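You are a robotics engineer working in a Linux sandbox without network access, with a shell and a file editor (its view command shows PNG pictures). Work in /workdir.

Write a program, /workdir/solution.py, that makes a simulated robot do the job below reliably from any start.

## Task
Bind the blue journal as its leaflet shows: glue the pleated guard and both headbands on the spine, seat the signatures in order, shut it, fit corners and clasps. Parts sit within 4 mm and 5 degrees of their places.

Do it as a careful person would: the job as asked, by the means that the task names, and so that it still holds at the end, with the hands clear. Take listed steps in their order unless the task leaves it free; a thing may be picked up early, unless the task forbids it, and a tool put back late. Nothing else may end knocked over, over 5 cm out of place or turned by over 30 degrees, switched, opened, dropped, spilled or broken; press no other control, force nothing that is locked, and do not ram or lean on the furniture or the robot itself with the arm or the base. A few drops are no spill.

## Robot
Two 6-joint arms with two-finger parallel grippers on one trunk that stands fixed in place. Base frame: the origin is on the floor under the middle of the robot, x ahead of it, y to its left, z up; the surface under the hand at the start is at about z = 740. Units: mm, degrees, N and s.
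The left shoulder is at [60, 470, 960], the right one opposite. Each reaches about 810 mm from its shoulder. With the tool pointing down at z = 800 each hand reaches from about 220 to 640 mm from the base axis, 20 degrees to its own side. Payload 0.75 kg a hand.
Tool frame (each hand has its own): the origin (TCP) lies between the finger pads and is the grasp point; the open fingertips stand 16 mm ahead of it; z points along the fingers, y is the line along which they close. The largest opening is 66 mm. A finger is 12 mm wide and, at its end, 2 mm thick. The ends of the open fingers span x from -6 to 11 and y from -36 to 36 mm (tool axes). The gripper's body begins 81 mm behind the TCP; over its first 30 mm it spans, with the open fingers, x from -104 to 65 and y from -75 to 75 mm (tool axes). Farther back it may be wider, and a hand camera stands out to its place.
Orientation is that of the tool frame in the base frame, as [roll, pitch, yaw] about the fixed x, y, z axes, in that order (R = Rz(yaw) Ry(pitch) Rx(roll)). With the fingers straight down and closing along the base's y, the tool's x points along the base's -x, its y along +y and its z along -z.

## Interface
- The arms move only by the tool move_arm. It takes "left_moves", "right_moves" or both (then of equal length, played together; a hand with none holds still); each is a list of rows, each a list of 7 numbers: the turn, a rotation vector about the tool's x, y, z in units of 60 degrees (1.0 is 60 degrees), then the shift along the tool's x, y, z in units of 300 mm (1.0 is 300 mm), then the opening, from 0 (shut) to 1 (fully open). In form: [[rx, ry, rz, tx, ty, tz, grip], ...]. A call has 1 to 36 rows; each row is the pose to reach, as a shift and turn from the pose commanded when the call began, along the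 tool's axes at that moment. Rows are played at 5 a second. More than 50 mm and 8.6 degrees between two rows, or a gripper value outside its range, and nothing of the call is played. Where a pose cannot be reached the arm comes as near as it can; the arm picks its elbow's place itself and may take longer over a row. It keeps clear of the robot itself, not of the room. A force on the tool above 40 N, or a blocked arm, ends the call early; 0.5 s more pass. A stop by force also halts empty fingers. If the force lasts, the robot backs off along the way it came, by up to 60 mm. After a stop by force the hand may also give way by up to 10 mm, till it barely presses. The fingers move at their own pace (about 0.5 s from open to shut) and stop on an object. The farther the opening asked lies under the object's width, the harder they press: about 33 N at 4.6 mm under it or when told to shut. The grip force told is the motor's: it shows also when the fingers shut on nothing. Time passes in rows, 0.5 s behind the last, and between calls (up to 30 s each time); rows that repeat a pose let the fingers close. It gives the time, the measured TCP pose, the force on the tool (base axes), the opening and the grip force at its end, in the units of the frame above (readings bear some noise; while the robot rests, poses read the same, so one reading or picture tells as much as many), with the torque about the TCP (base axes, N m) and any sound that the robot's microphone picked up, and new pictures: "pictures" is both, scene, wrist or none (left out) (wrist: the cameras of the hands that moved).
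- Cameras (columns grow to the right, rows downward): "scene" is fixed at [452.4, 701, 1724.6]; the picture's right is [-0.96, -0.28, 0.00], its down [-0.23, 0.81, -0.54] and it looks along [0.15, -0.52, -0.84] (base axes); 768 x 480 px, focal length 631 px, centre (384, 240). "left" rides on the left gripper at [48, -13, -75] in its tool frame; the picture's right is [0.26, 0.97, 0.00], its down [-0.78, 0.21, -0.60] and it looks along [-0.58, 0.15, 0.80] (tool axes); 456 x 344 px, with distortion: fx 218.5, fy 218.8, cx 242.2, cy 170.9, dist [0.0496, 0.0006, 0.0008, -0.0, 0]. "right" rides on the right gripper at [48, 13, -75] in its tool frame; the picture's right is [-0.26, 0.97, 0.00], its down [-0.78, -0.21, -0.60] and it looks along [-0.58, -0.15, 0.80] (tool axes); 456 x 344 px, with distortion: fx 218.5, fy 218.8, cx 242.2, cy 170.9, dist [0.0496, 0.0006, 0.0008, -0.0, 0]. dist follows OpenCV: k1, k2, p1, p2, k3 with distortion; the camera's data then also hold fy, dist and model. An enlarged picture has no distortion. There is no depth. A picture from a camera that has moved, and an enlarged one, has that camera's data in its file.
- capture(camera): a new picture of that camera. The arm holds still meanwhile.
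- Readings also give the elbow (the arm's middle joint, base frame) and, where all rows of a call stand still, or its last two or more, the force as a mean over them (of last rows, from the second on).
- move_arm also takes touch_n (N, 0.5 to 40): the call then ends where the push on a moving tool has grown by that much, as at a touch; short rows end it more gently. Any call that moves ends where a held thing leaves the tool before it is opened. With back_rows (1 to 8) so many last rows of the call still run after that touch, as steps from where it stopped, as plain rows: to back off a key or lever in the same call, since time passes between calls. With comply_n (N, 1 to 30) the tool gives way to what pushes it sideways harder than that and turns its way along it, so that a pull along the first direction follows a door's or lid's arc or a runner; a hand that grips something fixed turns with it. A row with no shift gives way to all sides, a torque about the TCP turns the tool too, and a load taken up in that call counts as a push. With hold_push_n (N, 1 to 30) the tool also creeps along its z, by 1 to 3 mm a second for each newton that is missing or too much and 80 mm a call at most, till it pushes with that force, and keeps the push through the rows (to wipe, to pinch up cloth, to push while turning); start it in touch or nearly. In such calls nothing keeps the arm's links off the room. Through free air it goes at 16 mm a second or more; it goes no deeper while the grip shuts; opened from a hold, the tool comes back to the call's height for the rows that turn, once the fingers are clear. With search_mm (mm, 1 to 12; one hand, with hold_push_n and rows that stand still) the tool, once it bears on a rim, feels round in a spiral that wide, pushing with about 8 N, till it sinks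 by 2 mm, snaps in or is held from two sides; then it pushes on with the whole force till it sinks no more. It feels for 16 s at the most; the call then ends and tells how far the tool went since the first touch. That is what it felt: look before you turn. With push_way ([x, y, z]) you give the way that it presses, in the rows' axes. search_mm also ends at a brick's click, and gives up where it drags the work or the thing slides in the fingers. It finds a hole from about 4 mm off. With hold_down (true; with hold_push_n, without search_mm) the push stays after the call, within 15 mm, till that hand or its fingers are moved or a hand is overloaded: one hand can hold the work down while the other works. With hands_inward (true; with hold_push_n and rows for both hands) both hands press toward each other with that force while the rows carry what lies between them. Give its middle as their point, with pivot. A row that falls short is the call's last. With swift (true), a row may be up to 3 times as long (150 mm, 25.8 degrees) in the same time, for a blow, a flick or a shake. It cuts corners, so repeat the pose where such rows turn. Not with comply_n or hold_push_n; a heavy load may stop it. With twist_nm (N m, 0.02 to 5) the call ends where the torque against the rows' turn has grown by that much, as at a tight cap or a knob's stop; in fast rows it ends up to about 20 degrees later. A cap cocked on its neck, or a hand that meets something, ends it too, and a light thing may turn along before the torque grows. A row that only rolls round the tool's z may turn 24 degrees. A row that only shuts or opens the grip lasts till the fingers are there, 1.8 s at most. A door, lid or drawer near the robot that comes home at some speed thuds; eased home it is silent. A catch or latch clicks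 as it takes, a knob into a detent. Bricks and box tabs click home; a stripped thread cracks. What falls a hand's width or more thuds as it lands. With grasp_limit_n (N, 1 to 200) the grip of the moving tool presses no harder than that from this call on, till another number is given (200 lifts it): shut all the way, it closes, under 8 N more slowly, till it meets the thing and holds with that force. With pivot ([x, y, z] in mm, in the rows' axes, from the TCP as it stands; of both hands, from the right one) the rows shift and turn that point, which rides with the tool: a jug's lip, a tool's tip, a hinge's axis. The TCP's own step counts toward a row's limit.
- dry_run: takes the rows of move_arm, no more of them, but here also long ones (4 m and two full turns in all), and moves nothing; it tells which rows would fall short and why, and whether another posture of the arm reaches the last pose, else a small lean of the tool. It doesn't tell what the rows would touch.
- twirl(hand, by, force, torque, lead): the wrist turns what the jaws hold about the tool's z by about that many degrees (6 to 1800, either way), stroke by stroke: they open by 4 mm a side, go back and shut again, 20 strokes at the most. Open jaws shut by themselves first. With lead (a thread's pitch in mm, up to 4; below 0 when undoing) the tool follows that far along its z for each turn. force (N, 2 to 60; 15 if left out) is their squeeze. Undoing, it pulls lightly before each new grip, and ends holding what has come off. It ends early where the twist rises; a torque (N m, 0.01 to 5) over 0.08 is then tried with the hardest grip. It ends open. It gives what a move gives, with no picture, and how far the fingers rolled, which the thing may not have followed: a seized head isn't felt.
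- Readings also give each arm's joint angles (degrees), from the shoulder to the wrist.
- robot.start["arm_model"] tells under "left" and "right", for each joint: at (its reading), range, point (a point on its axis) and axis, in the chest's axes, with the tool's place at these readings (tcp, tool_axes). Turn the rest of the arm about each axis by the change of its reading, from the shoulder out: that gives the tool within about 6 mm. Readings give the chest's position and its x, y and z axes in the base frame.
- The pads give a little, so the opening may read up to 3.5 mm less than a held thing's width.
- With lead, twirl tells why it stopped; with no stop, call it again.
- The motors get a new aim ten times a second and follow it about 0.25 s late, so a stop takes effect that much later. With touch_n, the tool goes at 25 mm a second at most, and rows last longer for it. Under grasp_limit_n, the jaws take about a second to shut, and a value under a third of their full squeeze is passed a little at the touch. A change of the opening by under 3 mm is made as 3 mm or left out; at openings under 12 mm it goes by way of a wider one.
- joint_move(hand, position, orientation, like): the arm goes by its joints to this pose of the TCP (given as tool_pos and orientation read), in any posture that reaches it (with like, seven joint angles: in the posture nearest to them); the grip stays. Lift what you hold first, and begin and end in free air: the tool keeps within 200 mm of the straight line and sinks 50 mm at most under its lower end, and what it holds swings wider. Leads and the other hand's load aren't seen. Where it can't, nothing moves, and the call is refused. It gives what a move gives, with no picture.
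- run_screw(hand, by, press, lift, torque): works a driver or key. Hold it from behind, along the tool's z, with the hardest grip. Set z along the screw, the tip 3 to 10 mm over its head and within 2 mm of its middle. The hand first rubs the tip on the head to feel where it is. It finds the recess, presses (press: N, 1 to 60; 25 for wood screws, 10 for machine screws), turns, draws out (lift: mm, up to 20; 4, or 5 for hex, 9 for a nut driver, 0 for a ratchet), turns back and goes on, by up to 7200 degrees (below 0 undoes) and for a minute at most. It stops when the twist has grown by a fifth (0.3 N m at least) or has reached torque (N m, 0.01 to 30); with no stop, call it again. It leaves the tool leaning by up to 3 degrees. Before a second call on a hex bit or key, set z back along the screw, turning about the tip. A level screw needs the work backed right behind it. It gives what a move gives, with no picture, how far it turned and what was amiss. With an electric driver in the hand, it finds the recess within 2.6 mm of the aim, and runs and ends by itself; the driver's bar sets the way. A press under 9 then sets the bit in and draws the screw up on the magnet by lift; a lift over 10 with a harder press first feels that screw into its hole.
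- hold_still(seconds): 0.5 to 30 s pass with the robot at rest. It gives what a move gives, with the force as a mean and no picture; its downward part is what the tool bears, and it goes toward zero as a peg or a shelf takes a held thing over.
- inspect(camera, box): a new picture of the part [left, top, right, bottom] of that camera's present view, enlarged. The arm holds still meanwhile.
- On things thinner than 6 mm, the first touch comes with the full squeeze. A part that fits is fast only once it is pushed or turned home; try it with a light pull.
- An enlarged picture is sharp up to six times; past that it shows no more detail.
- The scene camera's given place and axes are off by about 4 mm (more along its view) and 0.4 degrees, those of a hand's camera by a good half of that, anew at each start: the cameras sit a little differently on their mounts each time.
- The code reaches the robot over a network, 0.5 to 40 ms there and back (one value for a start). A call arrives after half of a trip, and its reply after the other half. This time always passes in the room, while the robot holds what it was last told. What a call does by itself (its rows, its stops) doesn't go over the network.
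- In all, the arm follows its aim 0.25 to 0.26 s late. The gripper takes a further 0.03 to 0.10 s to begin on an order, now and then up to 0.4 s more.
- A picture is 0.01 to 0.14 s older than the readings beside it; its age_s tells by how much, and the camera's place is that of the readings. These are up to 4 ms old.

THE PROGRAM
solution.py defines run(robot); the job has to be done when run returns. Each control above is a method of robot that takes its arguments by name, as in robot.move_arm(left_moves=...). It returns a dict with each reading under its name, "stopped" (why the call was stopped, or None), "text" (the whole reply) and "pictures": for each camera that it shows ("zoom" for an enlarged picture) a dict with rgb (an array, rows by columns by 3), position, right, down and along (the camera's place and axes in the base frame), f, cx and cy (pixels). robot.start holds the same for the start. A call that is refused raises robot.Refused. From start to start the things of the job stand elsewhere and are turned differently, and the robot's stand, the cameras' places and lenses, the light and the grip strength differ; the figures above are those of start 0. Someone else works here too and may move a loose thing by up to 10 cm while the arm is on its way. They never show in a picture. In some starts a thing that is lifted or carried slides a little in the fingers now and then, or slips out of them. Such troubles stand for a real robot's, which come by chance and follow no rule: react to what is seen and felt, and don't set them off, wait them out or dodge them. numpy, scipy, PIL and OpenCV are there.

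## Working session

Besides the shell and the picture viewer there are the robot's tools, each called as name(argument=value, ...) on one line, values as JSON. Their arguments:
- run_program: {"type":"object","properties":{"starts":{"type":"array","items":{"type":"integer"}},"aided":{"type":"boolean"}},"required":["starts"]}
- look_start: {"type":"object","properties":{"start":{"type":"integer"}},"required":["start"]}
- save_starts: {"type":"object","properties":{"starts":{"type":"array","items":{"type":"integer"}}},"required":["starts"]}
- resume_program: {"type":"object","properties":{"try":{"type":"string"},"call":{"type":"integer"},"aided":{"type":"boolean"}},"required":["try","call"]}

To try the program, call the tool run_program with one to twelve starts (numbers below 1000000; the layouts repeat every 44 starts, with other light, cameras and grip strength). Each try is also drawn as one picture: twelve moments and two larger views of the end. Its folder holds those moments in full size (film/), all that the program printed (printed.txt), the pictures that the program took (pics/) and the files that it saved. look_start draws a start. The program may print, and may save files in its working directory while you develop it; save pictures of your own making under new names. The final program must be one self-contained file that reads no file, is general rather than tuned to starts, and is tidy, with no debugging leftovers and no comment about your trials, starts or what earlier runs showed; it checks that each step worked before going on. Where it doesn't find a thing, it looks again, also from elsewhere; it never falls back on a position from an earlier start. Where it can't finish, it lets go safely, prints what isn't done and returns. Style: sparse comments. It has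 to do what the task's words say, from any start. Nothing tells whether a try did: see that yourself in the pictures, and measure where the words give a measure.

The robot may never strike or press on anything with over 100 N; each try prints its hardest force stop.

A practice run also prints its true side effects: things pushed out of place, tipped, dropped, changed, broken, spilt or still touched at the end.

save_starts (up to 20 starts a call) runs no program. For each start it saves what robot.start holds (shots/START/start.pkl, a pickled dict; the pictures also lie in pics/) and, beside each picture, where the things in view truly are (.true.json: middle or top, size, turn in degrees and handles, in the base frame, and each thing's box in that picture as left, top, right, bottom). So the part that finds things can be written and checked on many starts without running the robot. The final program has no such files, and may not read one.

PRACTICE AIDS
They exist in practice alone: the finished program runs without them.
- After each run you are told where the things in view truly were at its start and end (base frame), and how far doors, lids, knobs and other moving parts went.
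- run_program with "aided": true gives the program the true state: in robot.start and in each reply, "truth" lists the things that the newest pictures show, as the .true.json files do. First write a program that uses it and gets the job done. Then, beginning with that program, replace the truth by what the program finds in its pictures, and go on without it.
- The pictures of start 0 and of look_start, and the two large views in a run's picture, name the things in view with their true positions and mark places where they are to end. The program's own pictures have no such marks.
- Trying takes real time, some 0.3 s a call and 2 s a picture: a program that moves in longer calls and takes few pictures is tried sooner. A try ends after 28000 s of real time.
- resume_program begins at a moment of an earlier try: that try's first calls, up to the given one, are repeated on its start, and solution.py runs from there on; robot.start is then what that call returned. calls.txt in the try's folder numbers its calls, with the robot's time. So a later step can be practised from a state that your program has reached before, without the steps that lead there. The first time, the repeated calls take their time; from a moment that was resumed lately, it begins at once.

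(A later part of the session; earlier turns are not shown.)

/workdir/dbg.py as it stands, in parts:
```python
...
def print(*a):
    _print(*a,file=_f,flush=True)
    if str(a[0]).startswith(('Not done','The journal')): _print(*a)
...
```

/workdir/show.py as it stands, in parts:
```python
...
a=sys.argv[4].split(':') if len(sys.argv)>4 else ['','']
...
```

```bash
cd /workdir && ./lg 1190 '.' 230 '^== 4 a headband call 334' '^== 4 a headband call 369'; sed -n '345,356p' runs/079_start1190/calls.txt | tr '\n' ';'; echo; grep '  T ' runs/079_start1190/log.txt | grep -i 'bottle'; echo; ./lg 1204 '.' 260 '^== 3 the pleated guard call 208' '^== 3 the pleated guard call 392'; grep '  T ' runs/079_start1204/log.txt | grep -i 'bottle'; cat show.py
```

```text
== 4 a headband call 334 clock 420 cpu 69
  plan what=glue bottle n=927 cost=7.38 awk=5.48 slants=[45.0 31.6] at=[0 0 70.0] open=54
  look99 0.71 | tool [-0.3 0.1 -1.0 0.2 -0.1 0] | glue bottle 0.72 [0.3 -1.2 0 0 0 0]
  look101 0.74 | tool [0.2 0 -0.4 0.1 0.1 0] | glue bottle 0.75 [0.1 0.1 0 0 0 0]
  take end=[0.3 0 1.0 0 0 -0.1] gap=32.20 what=bottle est=[451.3 -336.4 812.8][0 0] true=[453.0 -337.0 813.0]y-90T0
  >> 352 move_arm stopped in row 14 (right hand): the held thing left the tool
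  at check:759 < play:880 < follow:810 < get_to:1109 < travel:1115 < approach:1612
Trouble: the glue bottle slipped from the fingers
  opened [0.3 -0.4 0.1 0.1 0 -0.1]
  find what=binding board share=0.77 p=[387.4 -0.3 774.0] yaw=-0.10
  find what=case share=0.81 p=[387.3 -0.1 774.1] yaw=-0.16
== 4 a headband call 369 clock 473 cpu 76
345 438.6 s move_arm;346 439.3 s joint_move;347 440.1 s joint_move;348 440.8 s joint_move;349 443.4 s move_arm;350 445.7 s move_arm;351 449.4 s move_arm;352 453.7 s move_arm;353 453.7 s inspect;354 454.5 s joint_move;355 455.2 s joint_move;356 456.1 s move_arm;

== 3 the pleated guard call 208 clock 273 cpu 61
  plan what=glue bottle n=3747 cost=3.03 awk=1.75 slants=[20.0 20.0] at=[0 0 70.0] open=54
  look54 0.71 | tool [-0.2 1.0 0.1 -0.3 -0.2 0.1] | glue bottle 0.72 [-0.2 -0.4 -0.3 -0.3 -0.2 0]
  look56 0.71 | tool [-0.1 -0.1 -0.5 0.1 0 0] | glue bottle 0.72 [-0.1 -0.1 0.4 0.1 -0.1 -0.2]
  take end=[-0.1 -0.3 1.7 0 0.1 0] gap=32.40 what=bottle est=[501.4 -391.7 812.8][-0.2 -0.3] true=[500.0 -393.0 813.0]y-90T1
  look60 0.8 | tool [0.3 0 0.2 0 0 0] | tool [-3.4 1.5 -2.5 0.4 0.4 -0.3] | glue bottle 0.71 [-0.4 -1.0 0.4 0.7 0 -0.4] | case 0.86 [0 -0.2 0 0 0 0]
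  look64 0.79 | tool [0.1 -0.3 -0.3 0 -0.1 0] | tool [0.1 -0.2 0.1 0 0 0] | glue bottle 0.69 [0.1 -0.1 0 0 0 -0.2] | case 0.86 [-0.1 -0.1 0 0 0 0]
  bring miss=[0.4 0.4 -0.5 -0.1 0 0.1] what=bottle est=[365.3 -49.5 833.5][0.1 0] true=[364.0 -51.0 834.0]y-120T0
  look70 0.82 | tool [-0.1 0 -0.2 0.1 0.1 -0.1] | tool [0.4 -0.3 0.8 -0.1 -0.1 0] | glue bottle 0.66 [0.2 0.1 0.2 -0.1 0.1 0] | case 0.89 [0.2 0.1 0 0 0 -0.1]
  down -41:-1.1,-1.1,-1.0 -24:-0.3,-0.7,-0.5 -8:0.4,-0.6,-0.9 8:-0.9,-0.1,-0.7 24:-0.7,0.3,0.0 40:0.4,0,-0.6 57:-1.5,-0.4,-1.0 73:-1.4,-0.7,-0.3
  glue bead=[51.3 51.5 56.7 56.8 62.6] bare=[4.4 5.4 5.5]
  look75 0.8 | tool [0.1 -0.4 -0.1 0 0 0] | tool [0 -0.2 -0.2 0 0 0] | glue bottle 0.71 [0 0.1 -0.1 -0.1 0 0] | case 0.86 [-0.1 -0.1 0 0 0 0.1]
  look79 0.79 | tool [0.2 0.1 -0.3 0 0 -0.1] | tool [-0.2 -0.1 0 0 0 0] | glue bottle 0.67 [1.4 0.2 2.4 -0.2 0.2 0] | case 0.86 [0 -0.3 0 0 0 0]
  bring miss=[0.3 -0.3 -0.4 0.1 0 0.1] what=bottle est=[365.5 -65.2 833.4][-0.1 0] true=[364.0 -67.0 830.0]y-126T0
  down -57:-1.6,2.3,1.9 -40:-1.2,2.7,2.1 -24:-2.5,1.9,1.4 -8:-1.8,2.0,0 8:0.5,-2.2,-1.2 24:1.6,-2.5,-1.8 41:0.2,-2.2,-1.6 57:-0.1,-2.3,-1.5
  STRAYED what=glue bottle was=0.21 now=0.65
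  look85 0.79 | tool [-0.2 0.1 0.1 0 0.1 0] | tool [0.7 -0.5 -0.1 0.1 -0.1 0.1] | glue bottle 0.65 [21.9 1.5 -9.1 -1.0 18.6 0.7] | case 0.84 [0.4 0.1 0 0 0 0]
  glue bead=[5.9 6.0 6.4 12.9 42.8] bare=[4.6 6.1 7.6]
  look90 0.76 | tool [0.1 -0.6 0.1 0.1 0 0] | tool [-0.4 -0.7 -0.3 0 -0.1 0] | glue bottle 0.68 [0.3 0 0.7 0.1 -0.2 0] | case 0.81 [-0.2 -0.5 0 0 0 -0.1]
  look94 0.76 | tool [0.1 -0.2 -0.4 0 0 0] | tool [0 -0.2 0 0 0 0] | glue bottle 0.64 [-0.1 -0.1 0.4 0 -0.2 0] | case 0.82 [0 -0.1 0 0 0 0]
  bring miss=[-0.1 0.2 -0.5 0 -0.1 -0.1] what=bottle est=[366.1 -66.3 832.7][0 0.1] true=[365.0 -67.0 833.0]y-173T0
  look100 0.75 | tool [-0.3 -0.4 0.6 0 0.1 -0.1] | tool [-0.5 -0.1 1.3 0 -0.2 -0.1] | glue bottle 0.68 [0.2 0 0.2 0.1 0 0.2] | case 0.81 [0.2 0.1 0 0 0 0]
  down -57:0.3,0.5,-0.1 -40:-0.4,0.3,-0.6 -24:-1.4,-0.3,-0.7 -8:0.2,-0.6,-0.4 8:-0.4,0.3,-0.2 24:-0.5,-0.7,-1.2 41:-0.5,-1.5,0.7 57:-1.7,1.5,-1.1
  glue bead=[43.2 48.1 51.5 52.5 62.2] bare=[4.5 4.9 5.9]
  look103 0.71 | tool [0.2 0.3 0.4 -0.2 0.1 0] | glue bottle 0.66 [-0.2 0 -0.4 0.1 -0.3 0]
  down 37:-0.5,-0.2,-0.7 34:-0.4,-0.4,0.7 31:0,-0.7,0.6 28:0,-0.1,-0.1 25:0.5,-0.1,-0.2 22:-0.3,-0.2,-1.1 19:-1.1,-0.3,0.4 16:1.4,2.1,2.5 13:1.9,4.3,4.6 10:2.6,7.1,6.0 7:2.4,8.4,5.8 4:2.6,9.3,5.9 1:0.7,4.2,1.3 -2:1.4,4.9,3.9
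  lower miss=[1.4 4.9 1.9 0.5 -0.6 0.1] what=bottle est=[501.0 -393.6 809.1][-17.2 4.3] true=[497.0 -405.0 817.0]y-94T51
  opened [0 0.1 0 0 0 0]
  look105 0.48 | tool [0.3 0.3 0.9 -0.3 -0.2 0] | glue bottle 05 [-2.1 0.1 0 0 0 0]
  at see:1533 < check_on:1538 < set_down:1691 < put_away:1936 < glue:1967 < fit:2009
Trouble: the glue bottle is not where it was
  find what=binding board share=0.61 p=[434.6 -48.4 774.0] yaw=0.43
  find what=case share=0.85 p=[434.8 -55.4 774.0] yaw=0.42
== 3 the pleated guard call 392 clock 501 cpu 86
import sys,pickle,glob,re
exec(open('/workdir/dev.py').read())
d=sys.argv[1] if '/' in sys.argv[1] else sorted(glob.glob(f'/workdir/runs/*_start{sys.argv[1]}'))[-1]
raw=sys.argv[2].startswith('!')
L=[l for l in pickle.load(open(d+'/log.pkl','rb')) if re.search(sys.argv[2].lstrip('!'),l['name'])]
a=sys.argv[4].split(':') if len(sys.argv)>4 else ['','']
L=L[slice(*[int(x) if x else None for x in a])];cols=int(sys.argv[3]) if len(sys.argv)>3 else 3
ims=[];w=min(1300//cols,650)
for l in L:
    im=cv2.imdecode(l['pic']['jpg'] if raw or l.get('shown') is None else l['shown'],1);im=cv2.resize(im,(w,int(w*im.shape[0]/im.shape[1])),interpolation=cv2.INTER_AREA);cv2.putText(im,l['name'],(3,14),0,.5,(0,0,0),3);cv2.putText(im,l['name'],(3,14),0,.5,(255,255,0),1);ims.append(im)
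sheet(ims,cols);print(d,len(ims))
```

View /workdir/runs/079_start1190/film.png

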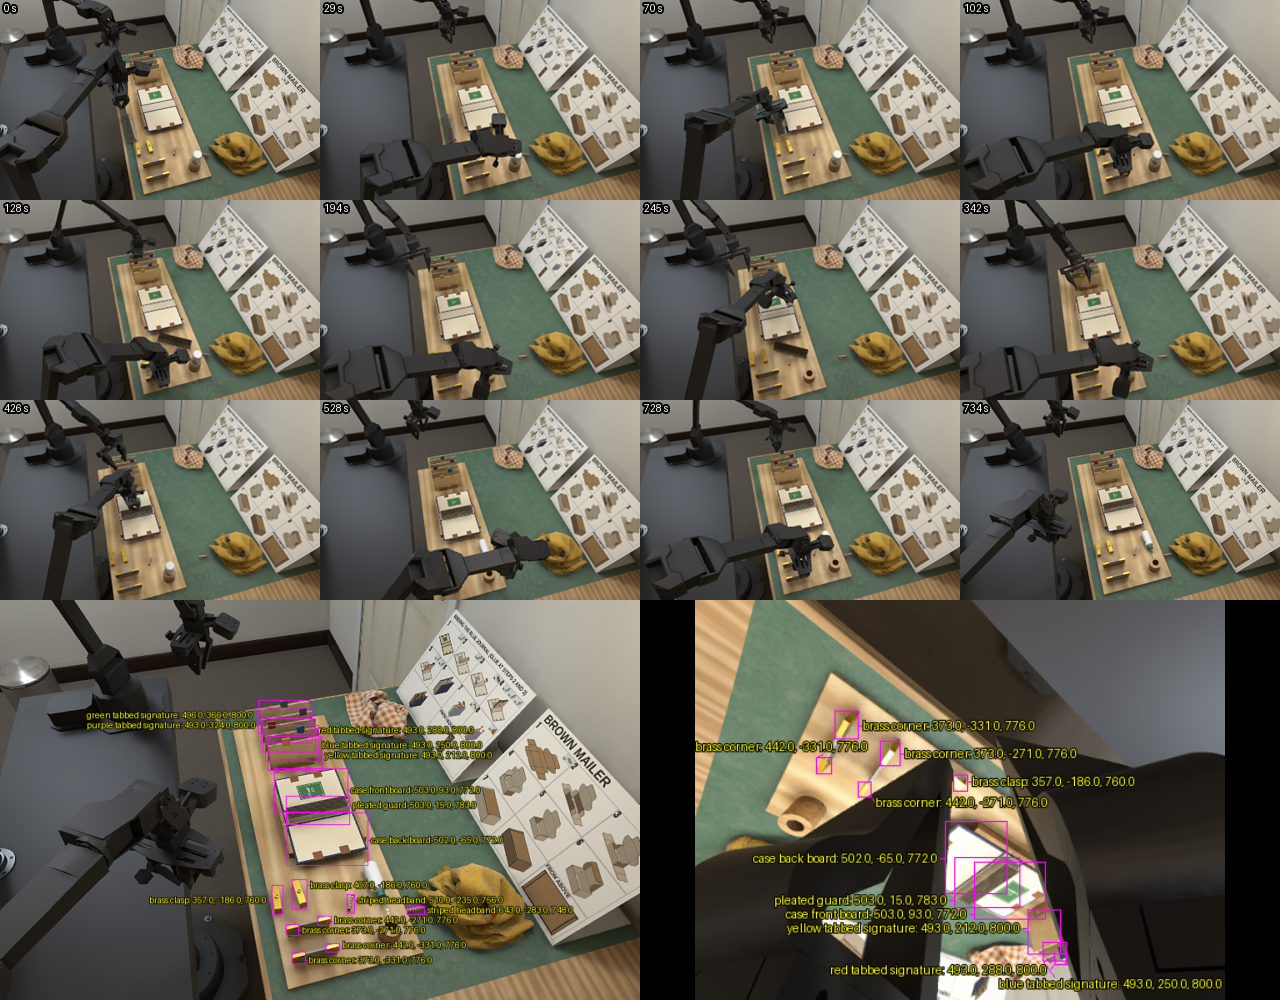

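```bash
cd /workdir; ./lg 1221 '.' 190 '^== 1' | grep -v '  look\|  down\|  opened' | head -75
```

```text
== 1 tidying the parts call 19 clock 13 cpu 2
  loc 2 right 0.81 2868 [-9.9 5.3 -0.1 0.9 0.7 -2.2]
  lead 3 0.71 [129.6 -310.3] headband [129.6 -311.9 -20.7] y44 T23
  lead 4 0.60 [13.5 -327.2] headband [11.3 -327.3 -18.1] y131 T0
  lead 5 0.72 [-90.0 -204.4] clasp [-95.5 -200.3 -14.2] y95 T0
  second 7 0.68 [129.6 -311.9] headband [129.3 -311.8 -20.1] y44 T23
  second 9 0.63 [11.3 -327.3] headband [12.3 -327.5 -18.1] y130 T0
  lead 11 0.77 [-141.5 -48.6] pleated guard [-142.6 -54.7 -16.4] y165 T0
  lead 12 0.74 [-143.6 -200.5] clasp [-145.5 -200.3 -14.2] y85 T0
  second 14 0.75 [-142.6 -54.7] pleated guard [-144.8 -53.0 -16.4] y165 T0
  plan what=pleated guard n=803 cost=7.88 awk=3.61 slants=[25.0 25.0] at=[-20.0 0 9.0] open=57.40
  loc 15 left 0.74 3320 [-18.7 -0.3 -7.1 -0.2 -2.3 -0.4]
  take end=[-0.7 0.7 0.1 0.2 0.1 0.1] gap=36.70 what=guard est=[301.5 117.7 757.5][0 0] true=[311.0 111.0 758.0]y-15T0
  lower miss=[0.3 -0.3 -0.8 -0.2 0 0] what=guard est=[423.0 -49.1 756.8][-0.2 0] true=[432.0 -55.0 758.0]y180T1
  plan what=headband n=194
  plan what=headband n=0
  plan what=clasp n=50 cost=1.97 awk=1.81 slants=[10.0 10.0] at=[0 0 -6.0] open=66
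  parts clasp [-95.5 -200.3 -14.2] y95 T0; headband [129.3 -311.8 -20.1] y44 T23; headband [12.3 -327.5 -18.1] y130 T0; pleated guard [-19.8 -222.1 -16.4] y180 T0; clasp [-145.5 -200.3 -14.2
== 2 laying out guard and headbands call 84 clock 110 cpu 25
  lower miss=[0.4 1.4 0.4 0.1 -0.3 0]
  >> 102 move_arm stopped in row 9 (right hand): the force on the tool passed its limit at 40 N
  at check:761 < play:880 < follow:810 < get_to:1109 < get_to:1108 < travel:1115
Trouble: the right arm was stopped: stopped in row 9 (right hand): the force on the tool passed its limit at 40 N
  find what=binding board share=0.62 p=[440.6 103.1 774.1] yaw=1.43
  find what=case share=0.84 p=[438.6 118.3 774.1] yaw=-0.54
== 2 laying out guard and headbands call 120 clock 156 cpu 30
  GONE share=0.03 n=145.79 what=guard est=[426.3 -119.4 757.5][0 -0.1] true=[429.0 -100.0 761.0]y179T2
  lower miss=[-0.3 -1.1 -0.7 -0.2 -0.1 0.1]
  lower miss=[0.7 -0.2 4.1 0 -0.5 -0.3]
  drag miss=[-1.1 -0.4 0 0 0 0.2] p=[363.9 -0.4 774.0]
  lead 34 00 [-30.3 -195.3] pleated guard [-31.2 -192.3 -16.2] y178 T0
  lead 35 0.71 [194.0 -161.5] headband [206.1 -153.9 -30.0] y59 T90
  lead 37 00 [-29.6 -198.5] pleated guard [-27.9 -193.6 -16.4] y177 T0
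  lead 39 00 [-28.9 -200.5] pleated guard [-30.0 -194.3 -16.4] y178 T0
  loc 40 right 0.61 862 [-1.2 1.8 0.7 -0.4 -0.2 0.2]
  lead 41 00 [-19.7 -148.1] pleated guard [-66.6 -147.9 -18.0] y85 T0
  lead 43 00 [-29.0 -189.4] pleated guard [-44.0 -188.0 -18.0] y85 T0
  lead 47 00 [-28.5 -186.7] pleated guard [-38.8 -187.4 -18.0] y85 T0
  lower miss=[-0.2 -0.7 0 0.1 0 -0.2]
  lower miss=[1.0 0.1 3.3 -0.2 -0.2 0.1]
  drag miss=[1.6 0.2 0 0 0 0] p=[445.7 171.3 774.0]
  lead 56 00 [-30.8 -197.9] pleated guard [-31.3 -192.2 -16.3] y178 T0
  lead 57 0.72 [131.8 -313.1] headband [136.8 -319.2 -30.0] y67 T90
  second 59 0.74 [136.8 -319.2] headband [139.0 -318.7 -30.0] y67 T90
  lead 61 00 [-29.5 -200.9] pleated guard [-29.6 -194.1 -16.4] y178 T0
  lead 63 00 [-26.2 -205.6] pleated guard [-29.0 -192.7 -16.4] y178 T0
  lead 65 00 [-19.4 -150.5] pleated guard [-67.0 -152.3 -18.0] y85 T0
  lead 67 00 [-29.6 -189.7] pleated guard [-45.1 -189.4 -18.0] y85 T0
  lead 71 00 [-27.7 -188.9] pleated guard [-38.5 -188.8 -18.0] y85 T0
  plan what=clasp n=50 cost=1.96 awk=1.80 slants=[10.0 10.0] at=[0 0 -6.0] open=66
  plan what=headband n=0
  plan what=headband n=775
  plan what=headband n=0
  plan what=headband n=0
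  plan what=headband n=0
  plan what=headband n=0
  at need:1864 < lay_out:1919
Trouble: a pleated guard was not to be found
  find what=binding board share=0.73 p=[445.1 169.9 773.9] yaw=-0.21
  find what=case share=0.86 p=[446.7 183.1 773.9] yaw=-2.19
== 2 laying out guard and headbands call 280 clock 389 cpu 71
  lower miss=[-0.7 0 -0.4 -0.1 0.2 0]
  lower miss=[0.4 0.8 2.9 -0.1 -0.3 0]
  drag miss=[0.2 -0.5 0 0 0 -0.2] p=[365.2 -0.5 774.0]
  lead 81 00 [-28.6 -195.8] pleated guard [-50.0 -194.5 -18.0] y85 T0
  lead 82 0.71 [202.8 -163.0] headband [217.3 -150.7 -30.0] y66 T90
  lead 84 00 [-29.7 -198.8] pleated guard [-36.4 -195.5 -18.0] y85 T0
  lead 86 00 [-28.8 -200.9] pleated guard [-29.4 -195.4 -16.4] y177 T0
  lead 88 00 [-19.4 -150.8] pleated guard [-65.1 -150.3 -18.0] y85 T0
  lead 90 00 [-28.2 -190.9] pleated guard [-42.8 -188.9 -18.0] y85 T0
  lead 94 00 [-27.9 -188.6] pleated guard [-38.0 -187.3 -18.0] y85 T0
  lower miss=[-0.2 0.1 0.2 0.2 -0.3 0.2]
  lower miss=[0.4 1.3 3.4 0 -0.2 0.1]
  drag miss=[2.6 2.3 0 0 0 0.1] p=[446.7 173.3 774.0]
  lead 103 00 [-28.8 -199.2] pleated guard [-29.2 -192.8 -16.4] y177 T0
```

```bash
cd /workdir && grep '  T ' runs/079_start1221/log.txt | grep -i 'guard\|case'; python3 show.py 1221 '^(56|61|63):' 3
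```

```text
  T pleated guard [425.0, -26.0, 757.0] 177.0 0 
  T case front board [457.0, 262.0, 772.0] None None -0.0
/workdir/runs/079_start1221 3
```

View /workdir/v/m.png

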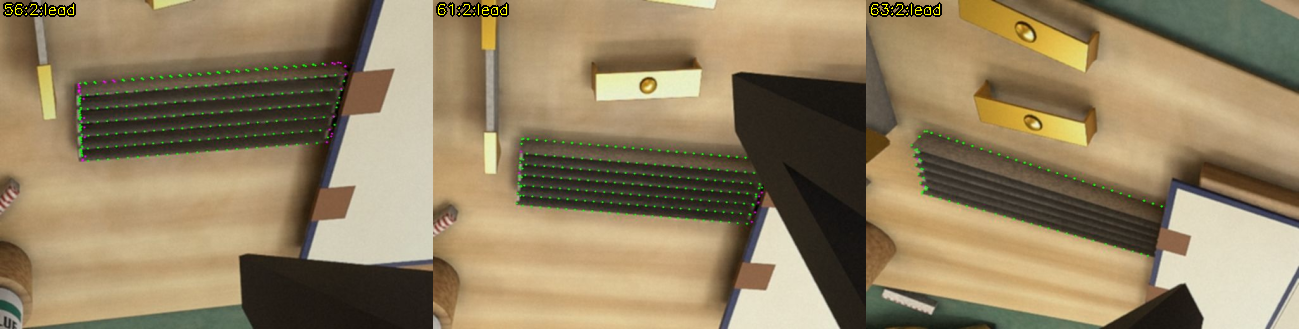

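```bash
cd /workdir && cat x.py; grep -n 'def scan' -A48 src/b_fit.py | cut -c1-170; python3 - <<'EOF'
import glob,re,numpy as np
A=[];B=[];S=[]
for f in glob.glob('/workdir/runs/0[67]*/log.txt'):
    for l in open(f):
        if l.startswith('  down 37:'):
            r=np.array([[float(x) for x in re.split('[:,]',t)] for t in l.split()[1:]])
            A.append(r[r[:,0]>=28,3].max());m=r[(r[:,0]<28)&(r[:,0]>3)];B.append(m[:,3].max());S.append(np.hypot(m[:,1],m[:,2]).max())
print(len(A),np.sort(A)[-6:],np.sort(B)[-8:],np.sort(S)[-8:].round(1))
EOF
python3 show.py 1204 '!trouble' 2 0:2; cp v/m.png v/a.png; python3 show.py 1190 '!trouble' 2 1:3;  python3 -c "
import cv2,numpy as np
cv2.imwrite('v/m.png',np.vstack([cv2.imread('v/a.png'),cv2.imread('v/m.png')]))"
```

```text
337:def scan(view, bodies, world, frame, radius, step, yaws):
338-    """Tries the frame at each place of a level grid and each turn; gives (score, pose) of the best place for each turn."""
339-    start, found = frame.T, []
340-    grid = np.array([(x, y, 0) for x, y in product(np.arange(-radius, radius + 1, step), repeat=2) if np.hypot(x, y) <= radius])
341-    shifts = np.float32(grid @ view.camera.R)
342-    blur = 0.8 * step * view.f / np.linalg.norm(frame.p - view.camera.p)
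343-    for yaw in yaws:
344-        frame.T = nudge(start, np.r_[0, 0, 0, yaw * Z])
345-        score, total = np.zeros(len(grid)), 1e-6
346-        for e in outline([view], bodies, world, 110):
347-            v = np.float32(apply(inv(view.camera.T), e.points()))[:, None] + shifts
348-            u, w = (view.centre[k] + view.f * v[..., k] / np.maximum(v[..., 2], 1) for k in (0, 1))
349-            score += e.tally(u, w, blur)
350-            total += e.telling.sum()
351-        found.append((score.max() / total, pose(grid[score.argmax()]) @ frame.T))
352-    frame.T = start
353-    return sorted(found, key=lambda option: -option[0])
354-
355-
356-def refine(views, bodies, world, priors, widths=(4, 2, 1.2), noise=0.7):
357-    """Fits the frames in priors {frame: (pose, covariance)}; gives their covariances and the edges found."""
358-    frames = list(priors)
359-    means = [T if f.parent is None else inv(f.parent.T) @ T for f, (T, _) in priors.items()]
360-    base = np.zeros((6 * len(frames),) * 2)
361-    for k, f in enumerate(frames):
362-        base[6 * k:6 * k + 6, 6 * k:6 * k + 6] = np.linalg.inv(priors[f][1] + 1e-8 * np.eye(6))
363-    info, edges = base, []
364-    for stage, width in enumerate(widths):
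365-        if stage != 1 or width > 2.5:
366-            edges = outline(views, bodies, world)
367-            for e in edges:
368-                e.measure(int(2.5 * width + 3))
369-        for _ in range(4):
370-            pull = [gap_between(T if f.parent is None else f.parent.T @ T, f.T) for f, T in zip(frames, means)]
371-            info, push = base.copy(), base @ np.concatenate(pull)
372-            for e in edges:
373-                off, trust = e.match(width)
374-                p = e.points()
375-                J = np.hstack([np.einsum('ij,ijk->ik', e.normal, e.view.motion(p, e.body, f)) for f in frames])
376-                w = trust * e.weight * min(e.spacing / 25, 1) / max(noise, width / 2) ** 2
377-                info += J.T @ (J * w[:, None])
378-                push += J.T @ (w * off)
379-            step = np.linalg.solve(info, push).reshape(-1, 6)
380-            for f, d in zip(frames, step):
381-                f.T = nudge(f.T, d)
382-    cov = np.linalg.inv(info)
383-    return Fit({f: cov[6 * k:6 * k + 6, 6 * k:6 * k + 6] for k, f in enumerate(frames)}, views, edges)
384-
385-
127 [1.1 1.1 1.2 1.7 1.7 2.1] [2.1 6.  6.  6.9 7.4 7.6 8.  8.8] [2.4 2.5 2.5 2.7 3.  3.  3.4 9.7]
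/workdir/runs/079_start1204 2
/workdir/runs/079_start1190 2
```

View /workdir/v/m.png

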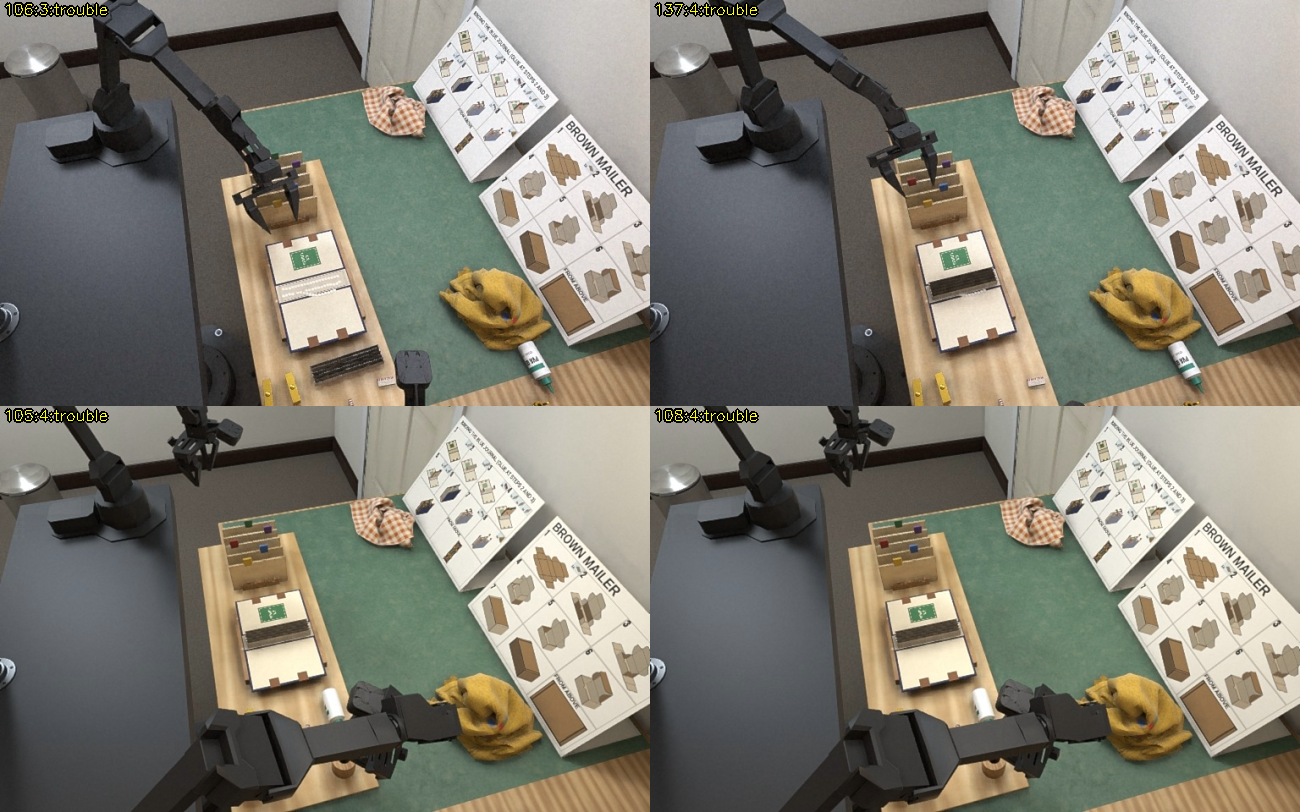

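```bash
cd /workdir && ls && wc -l src/*.py
```

```text
__pycache__
base0.py
build.sh
cal.pkl
ck.py
dbg.py
dbg_old.py
dev.py
e.py
e1.py
e10.py
e11.py
e12.py
e13.py
e14.py
e15.py
e16.py
e17.py
e18.py
e19.py
e2.py
e20.py
e21.py
e22.py
e23.py
e24.py
e25.py
e3.py
e4.py
e5.py
e6.py
e7.py
e8.py
e9.py
e_old.py
ed.py
final.py
fing.pkl
fitp.py
fm.pkl
kin.py
lg
lp
ltr
mont.py
o.txt
o1.txt
o_rows.npy
off.py
p1.py
pics
probe.py
pv.py
rep.py
runs
shots
show.py
solution.py
solution_058.py
solution_066.py
solution_070.py
solution_072.py
src
src_ctx11
src_ctx12
src_ctx13
src_ctx14
src_ctx15
src_ctx16
src_ctx5
src_ctx6
src_ctx7
src_ctx8
src_ctx9
start0
t1.py
t10.py
t100.py
t11.py
t12.py
t13.py
t14.py
t15.py
t16.py
t17.py
t18.py
t19.py
t2.py
t20.py
t21.py
t22.py
t23.py
t24.py
t25.py
t26.py
t27.py
t28.py
t29.py
t3.py
t30.py
t31.py
t32.py
t4.py
t40.py
t41.py
t42.py
t43.py
t44.py
t45.py
t46.py
t47.py
t48.py
t49.py
t5.py
t50.py
t51.py
t52.py
t53.py
t6.py
t60.py
t61.py
t62.py
t63.py
t7.py
t70.py
t71.py
t72.py
t73.py
t74.py
t75.py
t76.py
t77.py
t8.py
t80.py
t81.py
t82.py
t9.py
t90.py
t91.py
t92.py
v
x.py
x_tug.py
    91 src/a_geom.py
   397 src/b_fit.py
    83 src/c_models.py
    45 src/d_kin.py
   279 src/e_hand.py
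   254 src/f_bench.py
   283 src/g_find.py
   353 src/h_grasp.py
   561 src/i_job.py
  2346 total
```

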